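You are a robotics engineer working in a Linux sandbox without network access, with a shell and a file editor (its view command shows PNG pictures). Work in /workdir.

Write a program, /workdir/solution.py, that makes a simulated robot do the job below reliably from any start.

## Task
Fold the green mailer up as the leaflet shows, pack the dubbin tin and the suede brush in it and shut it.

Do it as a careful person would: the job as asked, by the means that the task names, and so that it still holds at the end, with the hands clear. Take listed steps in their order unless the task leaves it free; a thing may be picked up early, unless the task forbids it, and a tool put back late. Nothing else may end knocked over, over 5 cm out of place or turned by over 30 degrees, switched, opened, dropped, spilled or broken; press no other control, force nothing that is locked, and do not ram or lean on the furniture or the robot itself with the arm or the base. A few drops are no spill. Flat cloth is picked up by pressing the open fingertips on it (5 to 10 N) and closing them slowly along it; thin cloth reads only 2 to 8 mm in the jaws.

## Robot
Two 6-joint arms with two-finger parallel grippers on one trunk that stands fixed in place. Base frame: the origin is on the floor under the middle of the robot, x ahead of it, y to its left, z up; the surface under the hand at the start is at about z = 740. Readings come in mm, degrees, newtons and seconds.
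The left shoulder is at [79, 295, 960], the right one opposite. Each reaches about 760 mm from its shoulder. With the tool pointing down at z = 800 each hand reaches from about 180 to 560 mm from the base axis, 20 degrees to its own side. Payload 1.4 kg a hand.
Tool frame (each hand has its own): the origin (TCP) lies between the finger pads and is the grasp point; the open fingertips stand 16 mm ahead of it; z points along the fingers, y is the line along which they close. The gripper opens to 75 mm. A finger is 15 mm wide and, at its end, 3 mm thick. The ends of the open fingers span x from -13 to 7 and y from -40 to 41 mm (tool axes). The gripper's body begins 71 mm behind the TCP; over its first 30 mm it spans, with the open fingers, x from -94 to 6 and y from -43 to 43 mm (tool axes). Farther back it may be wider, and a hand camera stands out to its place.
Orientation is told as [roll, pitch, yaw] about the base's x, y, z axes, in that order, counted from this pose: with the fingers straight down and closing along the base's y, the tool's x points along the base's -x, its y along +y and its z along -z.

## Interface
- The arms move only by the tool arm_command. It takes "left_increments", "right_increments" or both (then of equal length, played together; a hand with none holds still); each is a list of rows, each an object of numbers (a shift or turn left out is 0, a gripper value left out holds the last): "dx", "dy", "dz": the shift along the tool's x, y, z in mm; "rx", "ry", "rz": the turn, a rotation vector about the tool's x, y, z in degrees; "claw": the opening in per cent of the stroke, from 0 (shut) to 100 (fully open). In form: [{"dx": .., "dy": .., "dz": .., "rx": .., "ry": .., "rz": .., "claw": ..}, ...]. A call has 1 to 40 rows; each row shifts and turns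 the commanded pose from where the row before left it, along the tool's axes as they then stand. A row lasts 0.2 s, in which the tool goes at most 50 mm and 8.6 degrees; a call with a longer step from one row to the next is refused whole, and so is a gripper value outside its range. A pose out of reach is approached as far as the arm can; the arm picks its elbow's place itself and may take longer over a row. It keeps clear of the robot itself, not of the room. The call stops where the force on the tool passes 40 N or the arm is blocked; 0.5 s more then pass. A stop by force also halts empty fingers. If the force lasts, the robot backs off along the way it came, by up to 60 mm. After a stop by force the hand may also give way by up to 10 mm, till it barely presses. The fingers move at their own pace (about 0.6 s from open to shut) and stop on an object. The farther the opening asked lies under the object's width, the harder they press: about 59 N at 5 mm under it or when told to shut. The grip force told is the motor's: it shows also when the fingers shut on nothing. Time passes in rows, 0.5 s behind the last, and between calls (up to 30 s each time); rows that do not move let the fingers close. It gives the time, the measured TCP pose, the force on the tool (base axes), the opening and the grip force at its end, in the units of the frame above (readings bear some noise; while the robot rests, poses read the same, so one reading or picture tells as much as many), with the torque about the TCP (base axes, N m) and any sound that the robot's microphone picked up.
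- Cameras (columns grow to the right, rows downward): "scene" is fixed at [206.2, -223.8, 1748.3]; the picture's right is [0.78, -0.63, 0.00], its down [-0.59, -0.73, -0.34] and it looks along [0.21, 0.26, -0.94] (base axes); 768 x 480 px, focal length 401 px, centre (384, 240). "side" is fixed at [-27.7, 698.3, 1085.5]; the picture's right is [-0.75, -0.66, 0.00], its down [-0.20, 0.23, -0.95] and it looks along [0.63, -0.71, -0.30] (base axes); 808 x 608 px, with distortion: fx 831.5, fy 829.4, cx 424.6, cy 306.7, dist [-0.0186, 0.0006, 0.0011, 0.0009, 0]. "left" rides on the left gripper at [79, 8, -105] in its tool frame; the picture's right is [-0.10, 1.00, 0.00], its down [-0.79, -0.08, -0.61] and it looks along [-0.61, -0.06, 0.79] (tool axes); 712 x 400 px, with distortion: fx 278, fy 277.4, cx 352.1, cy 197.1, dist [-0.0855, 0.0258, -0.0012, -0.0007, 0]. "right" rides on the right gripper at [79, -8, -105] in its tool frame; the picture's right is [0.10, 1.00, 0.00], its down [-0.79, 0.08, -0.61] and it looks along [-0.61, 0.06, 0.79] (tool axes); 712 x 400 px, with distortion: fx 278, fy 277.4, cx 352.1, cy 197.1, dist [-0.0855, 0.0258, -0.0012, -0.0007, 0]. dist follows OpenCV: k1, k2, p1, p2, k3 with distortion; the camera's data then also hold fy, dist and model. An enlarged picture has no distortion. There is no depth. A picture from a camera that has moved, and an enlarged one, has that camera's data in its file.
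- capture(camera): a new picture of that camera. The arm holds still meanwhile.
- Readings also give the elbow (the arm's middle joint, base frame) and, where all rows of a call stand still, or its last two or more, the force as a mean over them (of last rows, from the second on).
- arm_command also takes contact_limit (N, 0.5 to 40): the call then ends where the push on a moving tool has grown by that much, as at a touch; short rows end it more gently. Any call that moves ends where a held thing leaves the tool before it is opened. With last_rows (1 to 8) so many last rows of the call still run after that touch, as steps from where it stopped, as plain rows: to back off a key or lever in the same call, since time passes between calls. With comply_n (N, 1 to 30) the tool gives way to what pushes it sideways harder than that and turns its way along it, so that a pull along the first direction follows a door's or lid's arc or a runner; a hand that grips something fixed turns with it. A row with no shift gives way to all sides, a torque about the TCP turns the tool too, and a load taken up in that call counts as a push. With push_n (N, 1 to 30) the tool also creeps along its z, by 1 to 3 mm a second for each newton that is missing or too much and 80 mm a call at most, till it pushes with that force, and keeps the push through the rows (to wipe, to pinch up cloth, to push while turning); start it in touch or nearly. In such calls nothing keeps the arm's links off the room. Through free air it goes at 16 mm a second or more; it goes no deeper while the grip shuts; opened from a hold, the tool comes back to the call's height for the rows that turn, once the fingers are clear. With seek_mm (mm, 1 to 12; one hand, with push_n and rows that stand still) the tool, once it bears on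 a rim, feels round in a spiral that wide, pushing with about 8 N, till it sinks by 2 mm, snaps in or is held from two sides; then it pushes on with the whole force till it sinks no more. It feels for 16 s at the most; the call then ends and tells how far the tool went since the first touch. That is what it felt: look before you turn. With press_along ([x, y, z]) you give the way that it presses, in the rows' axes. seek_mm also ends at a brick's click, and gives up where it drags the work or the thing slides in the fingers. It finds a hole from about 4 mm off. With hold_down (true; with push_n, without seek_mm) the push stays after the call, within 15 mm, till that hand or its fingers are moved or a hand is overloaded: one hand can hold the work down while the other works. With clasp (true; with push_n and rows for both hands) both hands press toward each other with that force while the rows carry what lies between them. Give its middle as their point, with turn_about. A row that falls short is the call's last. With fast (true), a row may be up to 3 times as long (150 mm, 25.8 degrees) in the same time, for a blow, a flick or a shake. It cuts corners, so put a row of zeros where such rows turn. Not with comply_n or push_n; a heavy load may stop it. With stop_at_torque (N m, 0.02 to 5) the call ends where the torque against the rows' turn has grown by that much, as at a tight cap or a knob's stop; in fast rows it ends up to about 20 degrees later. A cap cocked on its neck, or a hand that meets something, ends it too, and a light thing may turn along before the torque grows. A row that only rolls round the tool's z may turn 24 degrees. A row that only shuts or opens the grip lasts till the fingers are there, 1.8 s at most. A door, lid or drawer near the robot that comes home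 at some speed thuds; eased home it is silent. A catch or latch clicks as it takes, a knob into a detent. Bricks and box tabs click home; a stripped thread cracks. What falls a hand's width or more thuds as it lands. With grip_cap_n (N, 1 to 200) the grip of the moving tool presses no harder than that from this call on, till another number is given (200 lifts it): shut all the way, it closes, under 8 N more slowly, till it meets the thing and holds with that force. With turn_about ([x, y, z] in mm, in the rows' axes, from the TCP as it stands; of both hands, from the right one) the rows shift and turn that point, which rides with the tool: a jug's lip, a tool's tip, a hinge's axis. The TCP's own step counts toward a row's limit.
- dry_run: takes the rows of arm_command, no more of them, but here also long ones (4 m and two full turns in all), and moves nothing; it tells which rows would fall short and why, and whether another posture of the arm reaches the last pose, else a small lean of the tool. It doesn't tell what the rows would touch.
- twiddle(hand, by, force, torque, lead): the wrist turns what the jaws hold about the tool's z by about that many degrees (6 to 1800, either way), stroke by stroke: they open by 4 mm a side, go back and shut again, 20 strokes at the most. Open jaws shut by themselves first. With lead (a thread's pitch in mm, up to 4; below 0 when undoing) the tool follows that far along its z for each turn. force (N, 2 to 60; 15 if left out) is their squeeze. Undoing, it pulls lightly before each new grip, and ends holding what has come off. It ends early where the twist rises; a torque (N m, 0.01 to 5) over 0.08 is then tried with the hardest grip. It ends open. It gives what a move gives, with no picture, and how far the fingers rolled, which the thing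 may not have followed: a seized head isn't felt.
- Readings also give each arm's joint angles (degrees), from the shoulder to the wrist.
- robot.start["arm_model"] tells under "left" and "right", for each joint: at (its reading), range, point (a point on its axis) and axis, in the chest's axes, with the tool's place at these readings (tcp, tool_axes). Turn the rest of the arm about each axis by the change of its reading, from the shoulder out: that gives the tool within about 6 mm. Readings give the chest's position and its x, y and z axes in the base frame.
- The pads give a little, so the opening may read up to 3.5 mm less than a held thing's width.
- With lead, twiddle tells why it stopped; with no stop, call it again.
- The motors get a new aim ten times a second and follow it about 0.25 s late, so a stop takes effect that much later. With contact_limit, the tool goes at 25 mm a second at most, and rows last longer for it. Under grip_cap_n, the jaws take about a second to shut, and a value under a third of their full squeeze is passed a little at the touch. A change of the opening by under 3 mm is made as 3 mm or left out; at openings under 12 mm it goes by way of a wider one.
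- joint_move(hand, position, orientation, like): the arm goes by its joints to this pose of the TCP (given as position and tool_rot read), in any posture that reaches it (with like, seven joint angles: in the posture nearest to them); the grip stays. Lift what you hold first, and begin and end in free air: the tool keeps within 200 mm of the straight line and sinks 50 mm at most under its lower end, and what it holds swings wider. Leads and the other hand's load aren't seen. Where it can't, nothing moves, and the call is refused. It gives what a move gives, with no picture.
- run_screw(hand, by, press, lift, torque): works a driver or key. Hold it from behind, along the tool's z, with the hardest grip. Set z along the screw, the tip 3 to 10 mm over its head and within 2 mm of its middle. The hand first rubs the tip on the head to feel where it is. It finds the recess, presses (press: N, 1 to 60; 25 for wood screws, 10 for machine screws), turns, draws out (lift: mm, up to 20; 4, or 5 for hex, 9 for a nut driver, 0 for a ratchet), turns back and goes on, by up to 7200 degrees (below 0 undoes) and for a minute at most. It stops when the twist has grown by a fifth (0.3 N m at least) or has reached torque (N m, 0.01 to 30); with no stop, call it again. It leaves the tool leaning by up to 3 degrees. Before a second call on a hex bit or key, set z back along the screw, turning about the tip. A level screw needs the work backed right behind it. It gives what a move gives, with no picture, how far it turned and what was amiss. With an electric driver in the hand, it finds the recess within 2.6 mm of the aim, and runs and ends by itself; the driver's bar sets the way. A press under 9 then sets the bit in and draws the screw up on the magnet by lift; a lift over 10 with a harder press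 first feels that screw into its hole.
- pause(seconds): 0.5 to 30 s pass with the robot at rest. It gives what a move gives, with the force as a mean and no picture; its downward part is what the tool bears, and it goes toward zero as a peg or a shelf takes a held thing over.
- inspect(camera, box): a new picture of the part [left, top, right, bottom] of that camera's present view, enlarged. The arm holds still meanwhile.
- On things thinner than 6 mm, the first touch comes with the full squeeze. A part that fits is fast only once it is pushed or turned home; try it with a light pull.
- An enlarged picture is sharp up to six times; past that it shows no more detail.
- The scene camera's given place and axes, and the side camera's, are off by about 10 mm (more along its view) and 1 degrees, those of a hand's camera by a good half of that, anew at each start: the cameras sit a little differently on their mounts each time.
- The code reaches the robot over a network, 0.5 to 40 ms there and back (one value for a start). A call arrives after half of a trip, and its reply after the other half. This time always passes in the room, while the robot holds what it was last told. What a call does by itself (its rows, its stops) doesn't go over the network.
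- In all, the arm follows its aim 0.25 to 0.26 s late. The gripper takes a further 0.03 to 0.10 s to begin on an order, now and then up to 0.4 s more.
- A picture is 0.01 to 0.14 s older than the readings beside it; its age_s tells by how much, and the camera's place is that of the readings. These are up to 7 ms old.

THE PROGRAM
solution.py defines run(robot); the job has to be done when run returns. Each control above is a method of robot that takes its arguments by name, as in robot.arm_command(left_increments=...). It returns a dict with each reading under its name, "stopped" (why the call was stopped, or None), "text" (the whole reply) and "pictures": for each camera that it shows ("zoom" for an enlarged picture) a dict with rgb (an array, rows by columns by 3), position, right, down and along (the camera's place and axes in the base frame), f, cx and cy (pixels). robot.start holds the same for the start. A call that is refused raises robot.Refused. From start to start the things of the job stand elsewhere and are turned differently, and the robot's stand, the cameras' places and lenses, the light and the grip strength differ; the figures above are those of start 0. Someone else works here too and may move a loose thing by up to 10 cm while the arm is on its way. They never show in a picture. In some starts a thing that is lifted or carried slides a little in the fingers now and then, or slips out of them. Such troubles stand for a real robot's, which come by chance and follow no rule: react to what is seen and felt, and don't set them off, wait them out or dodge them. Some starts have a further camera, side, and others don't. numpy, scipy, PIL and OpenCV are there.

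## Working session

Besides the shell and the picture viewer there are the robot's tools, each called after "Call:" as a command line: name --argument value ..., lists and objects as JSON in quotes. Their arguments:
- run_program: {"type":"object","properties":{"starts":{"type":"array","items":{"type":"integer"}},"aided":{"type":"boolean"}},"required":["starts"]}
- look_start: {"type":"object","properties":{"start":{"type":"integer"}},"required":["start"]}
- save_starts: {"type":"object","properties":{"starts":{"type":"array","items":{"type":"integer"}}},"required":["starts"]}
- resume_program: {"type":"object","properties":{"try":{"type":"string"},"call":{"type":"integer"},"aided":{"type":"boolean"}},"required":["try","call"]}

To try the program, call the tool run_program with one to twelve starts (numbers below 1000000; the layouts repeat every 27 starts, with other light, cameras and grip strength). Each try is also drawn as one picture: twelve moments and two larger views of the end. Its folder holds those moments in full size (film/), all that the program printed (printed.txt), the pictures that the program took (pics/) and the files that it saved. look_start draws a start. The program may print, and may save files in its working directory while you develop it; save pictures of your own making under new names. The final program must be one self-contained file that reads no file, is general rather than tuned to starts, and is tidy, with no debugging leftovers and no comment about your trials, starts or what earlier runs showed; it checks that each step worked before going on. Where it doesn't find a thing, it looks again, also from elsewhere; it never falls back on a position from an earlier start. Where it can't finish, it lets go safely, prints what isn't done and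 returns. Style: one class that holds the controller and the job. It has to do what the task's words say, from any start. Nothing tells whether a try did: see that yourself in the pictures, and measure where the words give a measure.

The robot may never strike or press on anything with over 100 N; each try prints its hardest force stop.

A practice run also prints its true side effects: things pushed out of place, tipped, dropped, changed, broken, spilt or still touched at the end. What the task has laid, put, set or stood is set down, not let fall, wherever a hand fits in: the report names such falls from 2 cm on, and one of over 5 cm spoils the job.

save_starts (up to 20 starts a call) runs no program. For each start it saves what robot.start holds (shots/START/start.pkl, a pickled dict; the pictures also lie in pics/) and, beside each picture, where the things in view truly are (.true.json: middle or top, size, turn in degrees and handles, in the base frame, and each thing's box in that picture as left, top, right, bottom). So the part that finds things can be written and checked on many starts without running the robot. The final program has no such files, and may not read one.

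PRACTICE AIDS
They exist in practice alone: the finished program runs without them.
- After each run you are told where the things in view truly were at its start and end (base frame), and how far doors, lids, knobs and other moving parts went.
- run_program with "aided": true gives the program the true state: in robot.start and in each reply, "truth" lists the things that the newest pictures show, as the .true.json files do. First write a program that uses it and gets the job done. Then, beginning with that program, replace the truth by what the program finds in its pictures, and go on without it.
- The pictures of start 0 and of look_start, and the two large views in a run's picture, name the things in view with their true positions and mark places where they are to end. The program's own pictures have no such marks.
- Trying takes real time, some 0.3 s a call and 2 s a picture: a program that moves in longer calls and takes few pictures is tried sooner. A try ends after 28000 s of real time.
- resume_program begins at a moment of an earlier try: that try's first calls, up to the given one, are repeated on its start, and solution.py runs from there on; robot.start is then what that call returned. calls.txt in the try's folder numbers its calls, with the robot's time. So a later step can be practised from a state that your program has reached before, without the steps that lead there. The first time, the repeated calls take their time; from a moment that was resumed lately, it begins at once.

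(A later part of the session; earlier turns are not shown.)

```bash
cd /workdir && grep -E '^#|in=|!!' runs/086_start19/log.txt | sed 's/\[F.*\]//; s/[lr][fb]e=[-0-9]* //g' | cut -c1-170
```

```text
#25 t1094.7  tin(-27 2 13 ) brush(34 3 15 -1) -> fold the right wing
  [1098] r fly (191 -31 131) e(-1 1 -1) F(0 0 0) o45 | F=89 B=89 lid=-6 lt=81 li=98 ro=90 rt=79 ri=100 rw=-1 M=446,-60,-87 in= tin(-27 2 13 ) brush(34 3 15 -1)  
  [1117] l grip_lid.grip (11 41 136) e(0 5 4) F(0 1 0) o2 H1 | lid=7 tk=1 M=447,-60,-87 in= tin(-28 2 13 ) brush(34 3 15 -1)  
  [1118] l bear_down (-11 38 134) e(-5 -3 -4) F(-4 -4 2) o2 H1 | B=91 M=446,-60,-86 in= tin(-28 3 13 ) brush(34 3 15 -2)  
  [1128] r steer (76 7 109) e(-3 -3 3) F(3 3 -1) o46 H4 | rw=90 M=445,-59,-87 in= tin(-27 2 13 ) brush(34 3 15 -1)  
  [1136] r steer (69 40 108) e(-3 4 5) F(3 2 -1) o46 H5 | rw=116 M=446,-58,-86 in= tin(-27 2 13 ) brush(35 3 15 -2)  
  [1138] r  (57 41 111) e(-2 6 5) F(2 0 0) o26 H4 | rw=151 M=448,-57,-85 in= tin(-27 2 13 ) brush(35 2 15 -2)  
  [1141] r grip (55 43 112) e(-1 5 3) F(2 -3 0) o8 H5 | lid=7 tk=1 rw=172 M=451,-57,-85 in= tin(-27 0 13 ) brush(35 1 15 -1)  
#26 t1161.7  tin(-27 0 13 ) brush(35 1 15 -1) -> fold the left wing
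  [1181] r grip_lid.grip (11 40 136) e(1 1 2) F(0 -1 0) o2 H0 | lid=8 tk=2 M=455,-57,-84 in= tin(-26 -1 13 ) brush(35 -1 15 -2)  
  [1182] r bear_down (-11 40 134) e(-3 -7 -4) F(-1 -2 2) o2 H1 | in= tin(-26 -1 13 ) brush(35 -2 15 -2)  
  [1184] l fly (139 59 115) e(1 2 -3) F(1 0 0) o44 H2 | M=455,-57,-85 in= tin(-26 -2 13 ) brush(35 -1 15 -1)  
  [1188] l steer (106 40 109) e(-2 -3 2) F(1 5 -2) o44 H5 | lid=7 lw=12 M=453,-57,-84 in= tin(-26 -1 13 ) brush(35 -1 15 -1)  
  [1189] l steer (106 37 111) e(-4 -6 3) F(0 5 -2) o44 H6 | tk=1 lw=15 M=452,-58,-83 in= tin(-27 -1 13 ) brush(34 -0 15 -2)  
  [1191] l steer (95 19 112) e(-6 -6 5) F(2 5 -1) o44 H4 | lw=54 in= tin(-27 -1 13 ) brush(34 -1 15 -2)  
  [1192] l steer (77 6 112) e(-4 2 4) F(1 0 1) o44 H2 | lw=93 in= tin(-27 -1 13 ) brush(35 -1 15 -2)  
  [1200] l steer (69 41 107) e(-3 6 4) F(3 -3 1) o44 H3 | lw=114 M=453,-58,-84 in= tin(-26 -2 13 ) brush(35 -1 15 -1)  
  [1202] l  (58 45 112) e(-3 5 3) F(3 -4 0) o26 H3 | lw=148 M=454,-59,-85 in= tin(-27 -3 13 ) brush(35 -1 15 -1)  
  [1205] l grip (57 48 112) e(-2 3 2) F(3 -5 1) o7 H4 | lw=172 in= tin(-27 -3 13 ) brush(34 -2 15 -1)  
  wait 6 | in= tin(-27 -3 13 ) brush(35 -2 15 -1)
  [1218] r drop_lid (-44 28 199) e(-2 -5 2) F(0 0 -1) o44 H3 | lid=0 in= tin(-27 -3 13 ) brush(35 -2 15 -2)  
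#27 t1227.5  tin(-27 -3 13 ) brush(35 -2 15 -2) -> turn the box sideways
  [1241] l grip_lid.grip (11 39 136) e(0 2 4) F(0 0 0) o2 | lid=7 M=457,-59,-85 in= tin(-27 -4 13 ) brush(35 -2 15 -1)  
  [1246] l  (-97 -28 136) e(1 3 1) F(-1 0 2) o2 | B=92 lid=6 lw=102 M=439,2,0,t1 in= tin(-32 -9 15 ) brush(30 -4 18 -2)  
  [1248] l drop_lid.jaws (-13 39 137) e(2 0 0) F(-2 2 0) o44 | B=91 lid=0 M=439,2,0 in= tin(-32 -10 13 ) brush(30 -4 15 -2)  
  [1249] l drop_lid (-40 26 206) e(-3 3 3) F(0 0 0) o44 | M=438,1,0 in= tin(-31 -9 13 ) brush(31 -4 15 -2)  
#28 t1252.0  tin(-31 -9 13 ) brush(31 -4 15 -2) -> bend the tuck flap
```

```bash
cd /workdir; wc -l src/*.py; cat src/a_head.py src/b_arms.py
```

```text
  153 src/a_head.py
  250 src/b_arms.py
   74 src/c_model.py
  284 src/d_vision.py
   88 src/dev.py
  167 src/e_survey.py
  247 src/f_place.py
  351 src/g_fold.py
  122 src/h_job.py
 1736 total
"""Fold the green mailer, pack the dubbin tin and the suede brush in it and shut it.

Lengths are in mm and angles in degrees.  The mailer's own frame has its origin on the
bench under the middle of the base panel, y toward the lid and z up.  A side is +1 for
the right and -1 for the left, both of the mailer and of the robot.
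"""
from collections import Counter
from contextlib import suppress
from itertools import product

import cv2
import numpy as np
from scipy.spatial.transform import Rotation

BENCH = 740.0
CARD = 3.0
HANDS = {1: "right", -1: "left"}
UP = np.array([0.0, 0.0, 1.0])
TIP = np.array([0.0, 0.0, 16.0])
DOWN = np.diag([-1.0, 1.0, -1.0])


def unit(v):
    return np.asarray(v, float) / np.linalg.norm(v)


def turn(vector):
    return Rotation.from_rotvec(vector, degrees=True).as_matrix()


def spin(angle):
    return turn(UP * angle)


def rotvec(matrix):
    return Rotation.from_matrix(matrix).as_rotvec(degrees=True)


def wrap(angle, period=360):
    return (angle + period / 2) % period - period / 2


def heading(angle):
    return np.array([np.cos(np.radians(angle)), np.sin(np.radians(angle)), 0.0])


def lean(toward, tilt, camera):
    """A hand whose wrist leans by tilt toward one heading, its camera at another."""
    return turn(heading(toward + 90) * tilt) @ spin(camera - 180) @ DOWN


def wall_hand(outward, back=27):
    """A hand astride a side wall, leaning back toward the robot and out from the box."""
    return turn([0, outward, 0]) @ lean(-90, back, -90)


def bench_hand(point, camera):
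    """A hand at this point of the bench, leaning toward its camera the more the farther out it is."""
    return lean(camera, np.clip((point[0] - 280) / 7, 0, 36), camera)


def tuck_hand(tilt, camera=180, skew=20):
    """A hand astride the tuck flap, leaning toward the box's front and toward its own camera."""
    return lean(-90, tilt, camera) @ turn([0, -skew, 0])


def upright(angle):
    """The direction that rises by this angle from the mailer's y."""
    return np.array([0.0, np.cos(np.radians(angle)), np.sin(np.radians(angle))])


def tuck_edge(front, back, lid, tuck, width=42.4):
    """A point on the tuck flap while the front wall lies on the bench and the rest is lifted."""
    links = zip((107, 49.1, 103.5, width), np.cumsum([front, back, lid, tuck]))
    return (0, -53.5, CARD / 2) + sum(length * upright(angle) for length, angle in links)


def on_tuck(ajar, tuck=0, along=0, off=0):
    """A point along the tuck flap and off its outer face, while the lid stands ajar by this angle."""
    way = 180 - ajar + tuck
    return (0, 53.5, 50.6) + 103.5 * upright(180 - ajar) + along * upright(way) + off * upright(way - 90)


def oblong(x0, x1, y0, y1):
    return [(x0, y0), (x1, y0), (x1, y1), (x0, y1)]


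def die_line():
    """The blank's panels: parent, a point of the crease, the crease's axis, outline."""
    ear = np.array([(84.8, 56.5), (129.6, 56.5), (133.4, 60.5), (133.4, 83.4), (108.7, 97.7), (84.8, 99)])
    wing = [(76.8, 105.3), (89, 108.5), (106, 127), (116.6, 148.3), (116.6, 185.1), (76.8, 199.5)]
    tuck = np.array([(72.3, 206.1), (72.3, 228), (70.7, 235), (66.2, 242), (59, 247), (51, 248.5)])
    panels = {
        "base": (None, (0, 0), (0, 0), oblong(-88.2, 88.2, -53.5, 53.5)),
        "front": ("base", (0, -53.5), (-1, 0), oblong(-84.8, 84.8, -101, -53.5)),
        "back": ("base", (0, 53.5), (1, 0), oblong(-84.8, 84.8, 53.5, 102.6)),
        "lid": ("back", (0, 102.6), (1, 0), oblong(-76.8, 76.8, 102.6, 206.1)),
        "tuck": ("lid", (0, 206.1), (1, 0), np.vstack([tuck, tuck[::-1] * (-1, 1)])),
    }
    for side, word in HANDS.items():
        for name, parent, x, outline in (
                ("front ear", "front", 84.8, ear[::-1] * (1, -1)),
                ("back ear", "back", 84.8, ear),
                ("outer", "base", 88.2, oblong(88.2, 137.3, -53.5, 53.5)),
                ("top", f"{word} outer", 137.3, oblong(137.3, 144, -50.2, 50.2)),
                ("inner", f"{word} top", 144, [(144, -49.7), (189.8, -47), (189.8, 47), (144, 49.7)]),
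                ("wing", "lid", 76.8, wing)):
            panels[f"{word} {name}"] = (parent, (side * x, 0), (0, -side), np.array(outline)[::side] * (side, 1))
    return {name: (*rest, np.array(outline, float)) for name, (*rest, outline) in panels.items()}


PANELS = die_line()
OUTLINE = np.vstack([np.c_[outline, outline[:, 0] * 0] for *_, outline in PANELS.values()])

# The estimated state: the mailer's x, y and yaw, the angle of each crease, and the errors
# (a turn and a shift) of the right hand, the left hand and the scene camera (0).
POSE = slice(0, 3)
CREASES = {name: 3 + index for index, name in enumerate(list(PANELS)[1:])}
ERRORS = {1: slice(19, 25), -1: slice(25, 31), 0: slice(31, 37)}

# Outline seen from above, and the heights between which the thing shows its colour.
THINGS = {
    "tin": (np.array([27 * heading(angle)[:2] for angle in range(0, 360, 15)]), (0, 20)),
    "brush": (np.array(oblong(-47.5, 47.5, -17, 17)), (10, 24)),
}
CELL = 4.0
ROOM = (np.array([100.0, -600.0]), np.array([900.0, 600.0]))
GOOD_FIT = 0.6
LONG_ARMED = ("front", "back", "lid")
CHAINS = (("back", "lid"), ("right outer", "right inner"), ("left outer", "left inner"))

# A finger's cross-sections (z from the tip, span in x, thickness), and the peaks of the open fingers.
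FINGER = ((2, (-9, 7), 3), (-24, (-31, 8), 7), (-50, (-56, 8), 17))
FINGERTIPS = np.array([(5.0, -40.0, 0.0), (5.0, 40.0, 0.0)])
# The arm's links from the shoulder out, and from the last joints' crossing to the fingertips (tool axes).
SHOULDER, UPPER_ARM, FOREARM, WRIST, KNUCKLE = 20.0, 264.0, 252.0, 74.0, np.array([45.0, 0.0, 181.0])
REACH, WRIST_RANGE = (142.0, 504.0), (-69.0, 97.0)
JOINT_STIFFNESS = {0: 250e3, 1: 300e3, 3: 300e3, 4: 18e3, 5: 25e3, 6: 8e3}

# The angles between which each kind of crease can come to rest.
SPANS = {"front": (-3, 108), "back": (-3, 108), "lid": (-60, 96), "tuck": (-18, 126), "ear": (-96, 120),
         "outer": (-6, 108), "top": (-6, 96), "inner": (-50, 114), "wing": (-18, 126)}

# For sliding the flat blank: its centre of friction and the friction's mean radius, and
# spots on its right half where a fingertip can turn it, each with the way to push.
BLANK_CENTRE, BLANK_GYRATION, BLANK_RADIUS = np.array([0.0, 52.0, 0.0]), 125.0, 215.0
PUSHES = (((168, -48.3, 0), (0, 1, 0)), ((168, 48.3, 0), (0, -1, 0)), ((72.3, 220, 0), (-1, 0, 0)))
GRIP_TILT = 34
TRIES = 5


class MailerPacker:
    """The controller of the two arms, and the job."""

    def __init__(self, robot):
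        self.robot, self.reply = robot, robot.start
        self.arms, self.chest = robot.start["arm_model"], np.array(robot.start["chest position"], float)
        self.command = {side: self.reading(side) for side in HANDS}
        self.point = dict.fromkeys(HANDS, np.zeros(3))
        self.mount = dict.fromkeys(HANDS, np.zeros(3))
        self.busy, self.holding, self.clicks = set(), {}, Counter()
        self.state = np.r_[450.0, np.zeros(36)]
        self.spread = np.diag(np.r_[999, 999, 360, [0.3] * 16, ([3] * 3 + [4] * 3) * 2, [0.8] * 3, [9] * 3] ** 2.0)
        self.bent, self.unsure, self.random = set(), set(), np.random.default_rng(0)
        self.cells = np.stack(np.meshgrid(*(np.arange(a, b, CELL) for a, b in zip(*ROOM)), indexing="ij"), -1)
        self.bare = np.zeros(self.cells.shape[:2], bool)
        self.wood, self.things, self.contents, self.tries = {}, {}, {}, Counter()
        self.use_frame((0, 0, 0))
        self.build_model()

    # ------------------------------------------------------------ the arms

    def reading(self, side):
        hand = HANDS[side]
        rotation = Rotation.from_euler("xyz", self.reply[f"{hand}_tool_rot"], degrees=True).as_matrix() @ DOWN
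        return np.array(self.reply[f"{hand}_position"], float), rotation

    def opening(self, side):
        return self.reply[f"{HANDS[side]}_opening"]

    def shoulder(self, side):
        return self.chest + np.multiply(self.arms[HANDS[side]]["point"][0], (1, 1, 0))

    def posture(self, side, tips, rotations):
        """The span from shoulder to wrist and the wrist's bend, for these poses of the fingertips in the room."""
        fingers = rotations[..., 2]
        knuckle = tips - rotations @ KNUCKLE - self.shoulder(side)
        radius = np.linalg.norm(knuckle[..., :2], axis=-1)
        pitch = np.arctan2(fingers[..., 2], (fingers[..., :2] * knuckle[..., :2]).sum(-1) / radius)
        out, up = radius - SHOULDER - WRIST * np.cos(pitch), knuckle[..., 2] - WRIST * np.sin(pitch)
        span = np.hypot(out, up)
        droop = np.arccos(np.clip((span ** 2 + FOREARM ** 2 - UPPER_ARM ** 2) / (2 * span * FOREARM), -1, 1))
        return span, np.degrees(np.arctan2(up, out) - droop - pitch)

    def overreach(self, side, tips, rotations):
        """How far these poses lie beyond the elbow's or the wrist's range."""
        span, bend = self.posture(side, tips, rotations)
        return np.max([span - REACH[1], REACH[0] - span, 2 * (bend - WRIST_RANGE[1]), 2 * (WRIST_RANGE[0] - bend)], 0)

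    def within_reach(self, side, point, rotation):
        """The hand's turn, leaned to or from the shoulder as far as it takes to reach the point."""
        home = self.basis.T @ (self.shoulder(side) - self.origin) - point
        axis = unit(np.cross(UP, home))
        for angle in sorted(range(-30, 41), key=abs):
            position, facing = self.to_robot(side, point, turn(axis * angle) @ rotation)
            if self.overreach(side, position + facing @ TIP, facing) < 0:
                return turn(axis * angle) @ rotation
        return rotation

    def use_frame(self, pose, mirror=1):
        """Give all places in this frame from now on.  Steps are written for the right hand and mirrored."""
        self.origin, self.mirror = np.array([pose[0], pose[1], BENCH]), mirror
        self.basis = spin(pose[2]) * (mirror, 1, 1)

    def to_frame(self, side, position, rotation):
        """The working point and the turn of a hand in the frame, from a pose as the robot tells it."""
        error = self.state[ERRORS[side]]
        turned = self.basis.T @ rotation @ turn(error[:3]) * (1, self.mirror, 1)
        tip = position + rotation @ (TIP + error[3:])
        return self.basis.T @ (tip - self.origin) + turned @ self.point[side], turned

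    def to_robot(self, side, point, turned):
        error = self.state[ERRORS[side]]
        rotation = (self.basis @ turned * (1, self.mirror, 1)) @ turn(-error[:3])
        tip = self.origin + self.basis @ (point - turned @ self.point[side])
        return tip - rotation @ (TIP + error[3:]), rotation

    def tip(self, side):
        return self.to_frame(side, *self.reading(side))[0]

    def aim(self, side):
        return self.to_frame(side, *self.command[side])[0]

    def attitude(self, side):
        return self.to_frame(side, *self.command[side])[1]

    def use_finger(self, side, rotation, opening, toward):
        """Work with the end of the finger that lies in this direction."""
        self.point[side] = np.array([0, np.sign(rotation[:, 1] @ toward) * opening / 2, 0])

    def rows(self, side, points, rotations=None, step=30):
        """Rows that take the working point through these points, with one turn for all or one for each."""
        points = np.reshape(points, (-1, 3)).astype(float)
        rotations = np.broadcast_to(self.attitude(side) if rotations is None else rotations, (len(points), 3, 3))
        rows = []
        for point, rotation in zip(points, rotations):
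            start, turned = self.to_frame(side, *self.command[side])
            swing = rotvec(turned.T @ self.within_reach(side, point, rotation))
            count = int(max(np.linalg.norm(point - start) / step, np.linalg.norm(swing) / 7)) + 1
            for share in np.arange(1, count + 1) / count:
                here, facing = self.command[side]
                there, next_facing = self.command[side] = self.to_robot(
                    side, start + (point - start) * share, turned @ turn(swing * share))
                change = np.r_[facing.T @ (there - here), rotvec(facing.T @ next_facing)]
                rows.append(dict(zip(("dx", "dy", "dz", "rx", "ry", "rz"), change.tolist())))
        return rows

    def send(self, side, rows, **options):
        """Play the rows.  Tells whether a touch ended them; any other stop ends the step."""
        self.busy.add(side)
        for first in range(0, len(rows), 40):
            self.reply = self.robot.arm_command(**{f"{HANDS[side]}_increments": rows[first:first + 40]}, **options)
            self.clicks[side] += str(self.reply.get("heard")).count("click")
            if self.reply["stopped"]:
                self.command = {each: self.reading(each) for each in HANDS}
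                if "contact_limit" in options:
                    return True
                raise RuntimeError(f"the {HANDS[side]} hand was stopped")
            if any(key.startswith(f"{HANDS[side]} hand out of reach") for key in self.reply):
                shortfall = np.linalg.norm(self.aim(side) - self.tip(side))
                self.command[side] = self.reading(side)
                if shortfall > 20:
                    raise RuntimeError(f"the {HANDS[side]} hand fell short")
        return False

    def move(self, side, points, rotations=None, opening=None, step=30, rest=0, **options):
        rows = self.rows(side, points, rotations, step) + [{"dx": 0.0}] * rest
        if opening is not None:
            rows = [{**row, "claw": opening / 0.75} for row in rows]
        return self.send(side, rows, **options)

    def shift(self, side, offset, **options):
        return self.move(side, self.aim(side) + offset, **options)

    def fly(self, side, points, rotations=None, opening=None):
        """Move through free air, and see to it that the hand arrives."""
        self.move(side, points, rotations, opening, step=38, rest=2)
        goal, rotation = self.to_frame(side, *self.command[side])
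        for attempt in range(3):
            point, turned = self.to_frame(side, *self.reading(side))
            if np.linalg.norm(point - goal) < 4 and np.linalg.norm(rotvec(turned.T @ rotation)) < 1.8:
                return
            if attempt:
                self.command[side] = self.reading(side)
            self.move(side, goal, rotation, rest=3)

    def steer(self, side, points, rotations=None, beside=None, tolerance=3, tries=2, give=22):
        """Follow the points under load, making up for the arm's give and for the other hand's."""
        points = np.reshape(points, (-1, 3))
        rotations = np.broadcast_to(self.attitude(side) if rotations is None else rotations, (len(points), 3, 3))
        lead, anchor = self.aim(side) - self.tip(side), beside and self.tip(beside)

        def carried(point):
            return point + (self.tip(beside) - anchor) * (1, 1, 0) if beside else point

        for point, rotation in zip(points, rotations):
            for _ in range(tries):
                self.move(side, carried(point) + lead, rotation, step=10)
                miss = carried(point) - self.tip(side)
                lead, stiff = lead + 0.7 * miss, rotation[:, 2]
                sideways = lead - stiff * (lead @ stiff)
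                lead = sideways * min(1, give / np.linalg.norm(sideways)) + stiff * np.clip(lead @ stiff, -5, 5)
                if np.linalg.norm(miss) < tolerance:
                    break

    def jaws(self, side, opening):
        self.holding.pop(side, None)
        self.send(side, [{"claw": opening / 0.75}])

    def grip(self, side, force, thinnest=0, thickest=75):
        """Shut the fingers with this force, and check what they hold."""
        self.holding[side] = min(75, thickest + 12)
        self.send(side, [{"claw": 0.0}] * 7, grip_cap_n=force)
        if self.opening(side) > thickest:
            self.wait(1)
        self.check_grip(side, thinnest, thickest)

    def check_grip(self, side, thinnest, thickest):
        if not thinnest <= self.opening(side) + 0.5 <= thickest + 1:
            raise RuntimeError(f"the {HANDS[side]} hand does not hold what it should")

    def wait(self, seconds):
        self.reply = self.robot.pause(seconds=seconds)

    def bear_down(self, side, force, **options):
        """Command the pose that makes the soft arm press down with this force and stay as it stands."""
        arm, angles = self.arms[HANDS[side]], self.reply[f"{HANDS[side]}_joint angles"]
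        position, facing = self.reading(side)
        point, turned = self.to_frame(side, position, facing)
        rotation, shift, lead, bend = np.eye(3), self.chest, -0.05 * force * UP, np.zeros(3)
        for joint, stiffness in JOINT_STIFFNESS.items():
            axis, pivot = unit(arm["axis"][joint]), np.array(arm["point"][joint])
            lever = np.cross(rotation @ axis, position + facing @ TIP - rotation @ pivot - shift)
            give = -force * lever[2] / stiffness
            lead, bend = lead + lever * give, bend + rotation @ axis * np.degrees(give)
            swing = turn(axis * (angles[joint] - arm["at"][joint]))
            rotation, shift = rotation @ swing, rotation @ (pivot - swing @ pivot) + shift
        self.move(side, point + lead @ self.basis * (1, 1, 0.8), turn(bend @ self.basis * self.mirror) @ turned,
                  step=4, **options)

    def downward(self, side):
        return (-self.command[side][1][2]).tolist()

    def touch(self, side, x, y, level=0):
        """Lower the working point onto the surface at about this height, and tell where it was met."""
        self.fly(side, [(x, y, level + 30), (x, y, level + 12)])
        for limit in (4, 6, 9):
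            stopped = self.move(side, (x, y, level - 14), step=3, contact_limit=limit)
            if not stopped or self.tip(side)[2] < level + 6:
                break
        self.command[side] = self.reading(side)
        if not level - 9 < self.tip(side)[2] < level + 12:
            raise RuntimeError("the fingertip does not meet the surface where it should")
        return self.tip(side)[2]

    def pin(self, side, x, y, force):
        """Hold the card down at this spot until the hand is lifted."""
        self.touch(side, x, y, CARD)
        self.bear_down(side, force, rest=2, push_n=force, hold_down=True, press_along=self.downward(side))

    def lift(self, side, offset):
        """Take the hand off what it presses on; pressing has moved its command by an untold amount."""
        point, rotation = self.to_frame(side, *self.reading(side))
        self.move(side, [point + UP * 12, point + UP * 12 + offset], rotation, step=20, rest=2)
        self.command[side] = self.reading(side)

    def retire(self, side):
        """Let go, draw the hand back along its fingers, and take it out of the scene camera's view."""
        if side in self.holding:
            self.jaws(side, self.holding[side])
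        self.point[side] = np.zeros(3)
        self.use_frame((0, 0, 0))
        back = -self.attitude(side)[:, 2]
        near = np.linalg.norm(self.tip(side)[:2] - self.state[:2]) < 170
        rise = (205 if near else 130) - self.tip(side)[2]
        if rise > 10:
            way = unit(back + UP)
            with suppress(RuntimeError):
                self.move(side, [self.aim(side) + back * 30, self.aim(side) + back * 15 + way * max(rise, 30) / way[2]])
            self.command[side] = self.reading(side)
        home = np.array([310.0, -400.0 * side, 215.0])
        with suppress(RuntimeError):
            self.move(side, home, lean(0, 0, 180), step=38)
        self.place_arm(side, home)

    def place_arm(self, side, point):
        """Go by the joints to an upright pose, which also makes the command known exactly."""
        position, like = point + UP * (BENCH + TIP[2]), self.arms[HANDS[side]]["at"]
        self.reply = self.robot.joint_move(hand=HANDS[side], position=position.tolist(), orientation=[0, 0, 0],
                                           like=[*like[:4], 70, 90, 0])
        self.command[side] = self.reading(side) if self.reply["stopped"] else (position, DOWN)
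        self.busy.discard(side)
```

```bash
cd /workdir; cat src/g_fold.py
```

```text
    # ------------------------------------------------------------ the front and back walls

    def lift_tuck(self, side):
        """Hold the front wall down and raise the tuck flap's edge by friction, till the lid's crease takes a set."""
        self.use_frame(self.state, side)
        self.fly(-side, [(0, -110, 160), (0, -72, 70)], lean(-90, 12, 0), 0)
        self.glance(-side)
        rotation = lean(90, 8, 0)
        self.use_finger(side, rotation, 75, (0, 1, 0))
        self.fly(side, [(0, 256, 160), (0, 256, 60)], rotation, 75)
        self.glance(side)
        z = self.touch(side, 0, 257)
        self.pin(-side, 0, -72, 24)
        self.disturb("lid", "tuck")
        self.move(side, [(0, 256, z - 1), (0, 218, z - 1.5)], [rotation, lean(90, 12, 0)], step=5)
        bends = ((4, 4, 1), (8, 9, 2), (12, 15, 4), (14, 21, 5), (14, 27, 5), (14, 32, 5))
        self.move(side, [tuck_edge(0, *bend) + (0, -30, z + 1.5) for bend in bends], step=14)
        self.wait(5)
        self.move(side, [tuck_edge(0, 8, 32, 3) + (0, -5, 0), tuck_edge(0, 3, 28, 2) + (0, 25, 0), (0, 300, 80)])
        self.expect({"lid": 20})
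        self.lift(-side, UP * 70)

    def break_creases(self, side):
        """Take the tuck flap and bend the blank at the front wall's crease, then at the back wall's."""
        def bend(front, back, lid, tuck):
            rotation = turn([front + back + lid + tuck - 90, 0, 0]) @ turn([0, skew, 0]) @ lean(0, 0, 0)
            return tuck_edge(front, back, lid, tuck, 24) + (20, 0, 0), rotation

        def follow(*bends):
            self.move(side, *zip(*(bend(*angles) for angles in bends)), step=15)
            self.check_grip(side, 1, 7)

        self.use_frame(self.state, side)
        front, back, lid = map(self.angle, ("front", "back", "lid"))
        skew = np.clip((self.in_room((20 * side, 290, 0))[0] - 270) / 4, 0, 25)
        y, tilt = (-72, 12) if front < 6 else (0, 28)
        self.fly(-side, [(0, -110, 160), (0, y, 70)], lean(-90, tilt, 0), 0)
        self.glance(-side)
        self.pin(-side, 0, y, 24)
        spot, rotation = bend(0, back, lid, 0)[0] + UP * 5, bend(0, back, lid, max(0, 30 - lid - back))[1]
        self.point[side] = -TIP
        self.fly(side, [spot + (0, 70, 130), spot - rotation[:, 2] * 70], rotation, 50)
        self.glance(side)
        self.disturb("front", "back", "lid", "tuck")
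        self.move(side, spot, rotation, step=15)
        self.grip(side, 20, 1, 7)
        if front < 6:
            follow(*((angle, 5, 30, -0.3 * angle) for angle in (15, 30, 45, 55)))
            self.wait(3)
            self.expect({"front": 20})
            follow((35, 0, 30, -7), (22, 0, 30, -4))
            self.lift(-side, (0, -15, 60))
            follow((10, 0, 30, -2), (-2, 0, 30, 0))
            self.fly(-side, (0, 0, 60), lean(-90, 28, 0))
            self.pin(-side, 0, 0, 22)
        follow(*((0, angle, 32 - 0.1 * angle, -0.3 * angle) for angle in (15, 30, 50, 65, 78)))
        self.wait(4)
        follow((0, 45, 20, 0))
        self.jaws(side, 50)
        self.shift(side, -60 * self.attitude(side)[:, 2])
        self.expect({"back": 30, "lid": 28, "tuck": -4})
        self.lift(-side, (0, -30, 80))

    def sweep_wall(self, side, out, x, start, floor):
        """Get under the front (out -1) or the back wall, and roll it well past upright."""
        def path(*arc):
            return ([hinge + radius * upright(angle) * (1, out, 1) for angle, radius, _ in arc],
                    [lean(90 * out, tilt, 0) for *_, tilt in arc])

        hinge = np.array([x, 53.5 * out, floor + CARD / 2])
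        self.move(side, *path(*start), step=10)
        self.steer(side, *path(*((angle, 37 + 2 * out, 56 - angle / 6) for angle in (30, 42, 55, 70, 85))),
                   tolerance=5, tries=3, give=30)
        self.move(side, *path((115, 39, 38), (130, 39, 33), (150, 40, 28), (160, 41, 28)), step=10)

    def set_wall(self, side, out):
        """Keep the overfolded wall pressed down until its crease has taken a set, and let it rise."""
        self.shift(side, UP * 0, rest=7, push_n=12)
        self.wait(8)
        self.move(side, self.aim(side) + np.array([(0, 20, 20), (0, 70, 28), (0, 110, 50)]) * (1, out, 1))
        self.command[side] = self.reading(side)

    def raise_front(self, side):
        """The hand on the lid's side holds the base while the other folds the front wall."""
        self.use_frame(self.state, side)
        self.fly(-side, [(25, -130, 160), (25, -120, 70)], lean(-90, 50, 0), 0)
        self.glance(-side)
        floor = self.touch(-side, 25, -117)
        self.fly(side, [(0, 90, 230), (0, 20, 120), (0, 20, 80)], lean(90, 25, 0), 0)
        self.glance(side)
        self.pin(side, 0, 20, 16)
        self.disturb("front", "front ear", side=1)
        self.disturb("back", "lid", "front ear", side=-1)
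        self.sweep_wall(-side, -1, 25, ((0, 55, 50), (0, 42, 50), (15, 39, 50)), floor)
        self.set_wall(-side, -1)
        self.expect({"front": 85})
        self.lift(side, (0, 10, 120))

    def raise_back(self, side):
        """The hand on the front wall's side holds the base while the other gets under the lid and folds the back."""
        self.use_frame(self.state, side)
        self.fly(-side, [(0, -60, 170), (0, -18, 80)], lean(-90, 20, 0), 0)
        self.glance(-side)
        self.pin(-side, 0, -18, 16)
        self.fly(side, [(0, 250, 190), (0, 230, 110), (0, 180, 45)], lean(90, 55, 0), 0)
        self.glance(side)
        self.disturb("front", "back", "lid", "tuck", "back ear", side=1)
        self.disturb("back ear", side=-1)
        self.sweep_wall(side, 1, 0, ((12, 70, 55), (18, 42, 55)), 0)
        self.lift(-side, (0, -25, 58))
        self.move(-side, (0, -180, 120), lean(-90, 30, 0), step=20)
        self.set_wall(side, 1)
        self.move(side, (0, 200, 70), lean(90, 45, 0))
        self.expect({"back": 86, "lid": 0})

    # ------------------------------------------------------------ the ears and the side walls

    def hold_base(self, side):
        """With the other hand, hold the base down in the half that is away from this hand's work."""
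        self.use_frame(self.state, -side)
        self.fly(-side, [(160, -40, 190), (60, -10, 110)], lean(-24, 30, 0), 0)
        self.glance(-side)
        self.move(-side, (42, -5, 60))
        self.pin(-side, 36, -4, 20)
        self.use_frame(self.state, side)

    def free_base(self, side):
        self.lift(-side, (-10, 0, 100))
        self.move(-side, (-190, -40, 160))

    def fold_ears(self, side):
        """Sweep those of this side's ears that stand out round into the box, past square."""
        self.hold_base(side)
        self.disturb("front ear", "back ear", "front", "back", "lid", side=side)
        self.fly(side, [(190, -60, 170), (170, -50, 90)], lean(-15, 40, -105), 0)
        self.glance(side)
        if self.angle("front ear", side) < 78:
            self.fly(side, [(150, -92, 60), (118, -92, 17)], lean(-15, 58, -105))
            self.move(side, [(116, -48, 16), (104, -30, 17), (84, -27, 20), (54, -36, 21)], step=10)
            self.wait(6)
            self.move(side, [(90, -25, 19), (135, -15, 25)], step=20)
            self.expect({"front ear": 90}, side)
        if self.angle("back ear", side) < 78:
            self.fly(side, [(165, 0, 25), (170, 100, 20), (116, 96, 17)], lean(-32, 58, -122))
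            self.move(side, [(114, 52, 16), (104, 32, 17), (84, 28, 20), (55, 35, 21)], step=10)
            self.wait(6)
            self.move(side, [(90, 25, 19), (135, 10, 30)], step=20)
            self.expect({"back ear": 90}, side)
        self.move(side, (180, 0, 70))
        self.free_base(side)

    def curl_flap(self, side):
        """Raise the side flap's edge by friction, and bend it till it stays off the bench."""
        def path(*points):
            return [(x, -14, floor + z) for x, z in points]

        self.hold_base(side)
        rotation = wall_hand(8)
        self.use_finger(side, rotation, 75, (1, 0, 0))
        self.fly(side, [(205, -14, 170), (205, -14, 50)], rotation, 75)
        self.glance(side)
        floor = self.touch(side, 199, -14)
        self.disturb("outer", "top", "inner", side=side)
        self.move(side, path((198, -1), (175, -1)), [rotation, wall_hand(12)], step=5)
        self.move(side, path((174, 12), (169, 25), (160, 36), (146, 44)), step=6)
        self.wait(5)
        self.move(side, path((180, 45), (205, 50), (215, 90)))
        self.expect({"outer": 1, "top": 12, "inner": 12}, side)
        self.free_base(side)

    def raise_side(self, side):
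        """Get under the flap, stand the outer wall up, and fold the flap over by pushing just above the wall."""
        def on_flap(angle):
            return (88.2, -10, 50.6) + (20 * heading(angle) + 4 * heading(angle - 90))[[0, 2, 1]]

        self.hold_base(side)
        self.fly(side, [(215, -10, 150), (210, -10, 60)], wall_hand(50), 0)
        self.glance(side)
        floor = self.touch(side, 204, -10)
        self.disturb("outer", "top", "inner", "front ear", "back ear", "front", "back", side=side)
        arc = ((178, 0, 50), (173, 6, 50), (163, 14, 50), (150, 24, 50), (135, 36, 50), (118, 49, 45), (102, 60, 38),
               (90, 68, 30))
        self.move(side, [(x, -10, floor + z) for x, z, _ in arc], [wall_hand(tilt) for *_, tilt in arc], step=8)
        self.steer(side, [on_flap(angle) for angle in (110, 130, 150, 170, 190, 205)], wall_hand(28), beside=-side)
        self.wait(6)
        self.move(side, [(66, -10, 62), (90, -10, 85), (130, -10, 100)], step=8)
        self.move(side, (190, -20, 140))
        self.expect({"outer": 50, "top": 68, "inner": 14}, side)
        self.free_base(side)

    def square_walls(self, side):
        """Push the front and back walls upright, so that their ears clear the side walls' tops."""
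        self.hold_base(side)
        self.disturb("front", "back", "lid")
        self.fly(side, [(190, -60, 170), (170, -70, 110)], lean(-15, 40, -105), 0)
        self.glance(side)
        if self.angle("back") < 85:
            self.fly(side, [(200, 0, 110), (190, 95, 60), (130, 95, 30), (68, 85, 28)], lean(0, 58, -90))
            self.move(side, (68, 53, 28), step=6, rest=5)
            self.move(side, (68, 76, 28), step=1)
            self.move(side, [(130, 95, 30), (190, 95, 60), (200, 0, 110), (150, -95, 90)], step=38)
        if self.angle("front") < 85:
            self.fly(side, [(80, -90, 50), (55, -85, 30)], lean(-60, 45, -120))
            self.move(side, (55, -52, 30), step=6, rest=5)
            self.move(side, (55, -76, 30), step=2)
            self.move(side, [(80, -90, 100), (180, -20, 130)])
        self.free_base(side)

    def roll_wall(self, side):
        """Stand the outer wall up and bring the inner one down in the open fingers, then seat its tabs."""
        def press(*poses):
            for x, z, outward, opening in poses:
                self.use_finger(side, wall_hand(outward), opening, (1, 0, 0))
                self.move(side, (x, -7, z), wall_hand(outward), opening, step=8)

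        self.hold_base(side)
        self.clicks[side] = 0
        self.fly(side, [(190, -20, 170), (150, -15, 120)], wall_hand(10), 48)
        self.glance(side)
        self.disturb("outer", "top", "inner", "front", "back", "lid", side=side)
        if self.wall_down(side):
            self.fly(side, (85, -7, 85), wall_hand(0), 34)
        else:
            self.use_finger(side, wall_hand(38), 48, (1, 0, 0))
            self.fly(side, [(195, -7, 90), (195, -7, 60), (185, -7, 38)], wall_hand(38))
            press((118, 38, 38, 48), (87, 38, 38, 48))
            press((94, 31, 22, 44), (96, 26, 9, 40), (96, 16, 2, 36))
        press((95, 9, 0, 34))
        self.point[side] = np.zeros(3)
        self.move(side, (85, -7, 12), opening=0, rest=6, grip_cap_n=45)
        standing = self.seat_tabs(side)
        self.move(side, [(85, -7, 90), (190, -20, 140)])
        self.expect({"outer": 90, "top": 79, "inner": 100} if standing else {"outer": 52, "top": 48, "inner": 68}, side)
        self.free_base(side)

    def seat_tabs(self, side):
        """Draw the tabs into their slots in a light pinch and press them home.  Tells whether the wall stands."""
        self.holding[side], x = 26, self.tip(side)[0]
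        for pinch, push in ((8, 6), (15, 16)):
            self.jaws(side, 16)
            self.move(side, (x, -7, 26), step=5)
            self.grip(side, pinch)
            self.shift(side, -UP * 15, step=2, contact_limit=30)
            self.jaws(side, 22)
            self.move(side, (x, -7, 70), step=10)
            if self.clicks[side] > 1:
                break
            self.jaws(side, 0)
            self.fly(side, (x - 0.5, -7, 64))
            met = self.move(side, (x - 0.5, -7, 40), step=3, contact_limit=push)
            self.move(side, (x, -7, 70), step=10)
            if self.clicks[side] > 1 or not met:
                return met or self.clicks[side] > 1
        return True

    def wall_down(self, side):
        return self.angle("outer", side) > 78 and self.angle("top", side) + self.angle("inner", side) > 160

    # ------------------------------------------------------------ the lid

    def fold_wing(self, side):
        """While the other hand holds the lid, sweep a wing round and pinch it flat onto the lid."""
        def beside_lid(x, y):
            return np.array([x, lid + y, 112])

        self.use_frame(self.state, side)
        self.fly(side, [(200, -40, 190), (190, -30, 130)], lean(-20, 30, -20), 44)
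        self.glance(side)
        self.grip_lid(-side)
        self.bear_down(-side, 5)
        lid, rotation = 53.5 + 0.71 * (self.tip(-side)[1] - 53.5), lean(-5, 68, -5)
        self.disturb("wing", side=side)
        self.use_finger(side, rotation, 44, (0, 1, 0))
        self.fly(side, [beside_lid(190, 18) + UP * 18, beside_lid(140, 18)], rotation)
        self.steer(side, beside_lid(104, 16), tries=3)
        self.steer(side, [beside_lid(103, -10), beside_lid(94, -22), beside_lid(78, -27)], beside=-side)
        self.wait(2)
        self.move(side, beside_lid(125, -20))
        self.point[side] = np.zeros(3)
        self.move(side, beside_lid(125, 2))
        self.steer(side, [beside_lid(116, 2), beside_lid(66, 2)], beside=-side)
        self.shift(side, (-8, 0, 0), opening=26, step=3)
        self.grip(side, 12)
        self.wait(6)
        self.jaws(side, 40)
        self.move(side, [beside_lid(130, 0), (200, 0, 130)], step=20)
        self.drop_lid(-side)
        self.expect({"wing": 100}, side)

    def back_box(self):
        """Set the left hand's fingertips behind the box, which would slide away from the right hand."""
        self.use_frame(self.state)
        self.fly(-1, [(-40, 190, 170), (-20, 150, 90)], lean(95, 45, 185), 0)
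        self.glance(-1)
        self.fly(-1, [(0, 120, 55), (0, 85, 36)], lean(95, 60, 185))
        self.move(-1, (0, 56, 36), step=8)

    def bend_tuck(self):
        """Take the tuck flap and turn it forward about its crease."""
        self.back_box()
        ajar, tuck = self.ajar(), self.angle("tuck")
        tilt = max(10, 90 - ajar + tuck)
        self.fly(1, [(0, -140, 230), on_tuck(ajar, tuck, 62)], tuck_hand(tilt), 50)
        self.glance(1)
        self.disturb("lid", "tuck")
        self.move(1, on_tuck(ajar, tuck, 13), tuck_hand(tilt), step=10)
        self.steer(1, on_tuck(ajar, tuck, 13), tolerance=2, tries=3)
        self.grip(1, 40, 1.5, 8)
        for bend in (30, 55, 80, 94):
            if bend > tuck:
                lid = ajar + (92 - ajar) * bend / 94
                self.move(1, on_tuck(lid, bend, 13), tuck_hand(90 - lid + bend), step=10)
        self.wait(6)
        self.move(1, on_tuck(88, 62, 13), tuck_hand(64))
        self.jaws(1, 30)
        self.shift(1, -55 * self.attitude(1)[:, 2])
        self.expect({"tuck": 54})
        self.shift(-1, (0, 100, 40))

    def close_lid(self):
        """Cradle the tuck flap in the open fingers, and lead it down inside the front wall."""
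        def rotation(ajar, tuck):
            return tuck_hand(np.clip(tuck - ajar + 25, 14, 55))

        self.back_box()
        ajar, tuck = self.ajar(), self.angle("tuck")
        self.use_finger(1, tuck_hand(30), 30, (0, -1, 0))
        self.fly(1, [(0, -140, 230), on_tuck(ajar, tuck, 60, 40)], rotation(ajar, tuck), 30)
        self.glance(1)
        self.disturb("lid", "tuck", "left wing", "right wing")
        self.fly(1, on_tuck(ajar, tuck, 26, 25), rotation(ajar, tuck))
        self.steer(1, on_tuck(ajar, tuck, 26, 12), tolerance=2, tries=3)
        path = [(lid, max(bend, tuck + 3)) for lid, bend in (
            (82, tuck + 3), (70, tuck + 4), (57, tuck + 6), (50, 72), (45, 88), (41, 104), (36, 117), (28, 123),
            (20, 120), (15, 114)) if lid < ajar]
        self.steer(1, [on_tuck(*bends, 28, 2) for bends in path], [rotation(*bends) for bends in path], beside=-1)
        self.move(1, self.aim(1) + np.array([(0, -14, 2), (0, -24, 70)]), opening=36, step=10)
        self.expect({"lid": 72, "tuck": 100, "left wing": 95, "right wing": 95})
        self.shift(-1, (0, 100, 40))

    def press_lid(self):
        """Press the lid home near its front edge."""
        self.use_frame(self.state)
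        self.fly(1, [(0, -80, 170), (0, -36, 110)], tuck_hand(12), 0)
        self.disturb("lid")
        self.move(1, (0, -36, 42), step=5, contact_limit=12)
        self.shift(1, -UP * 4, step=2)
        self.wait(8)
        self.move(1, (0, -38, 130), step=10)
        self.expect({"lid": 180 - self.angle("back"), "tuck": 90})
```

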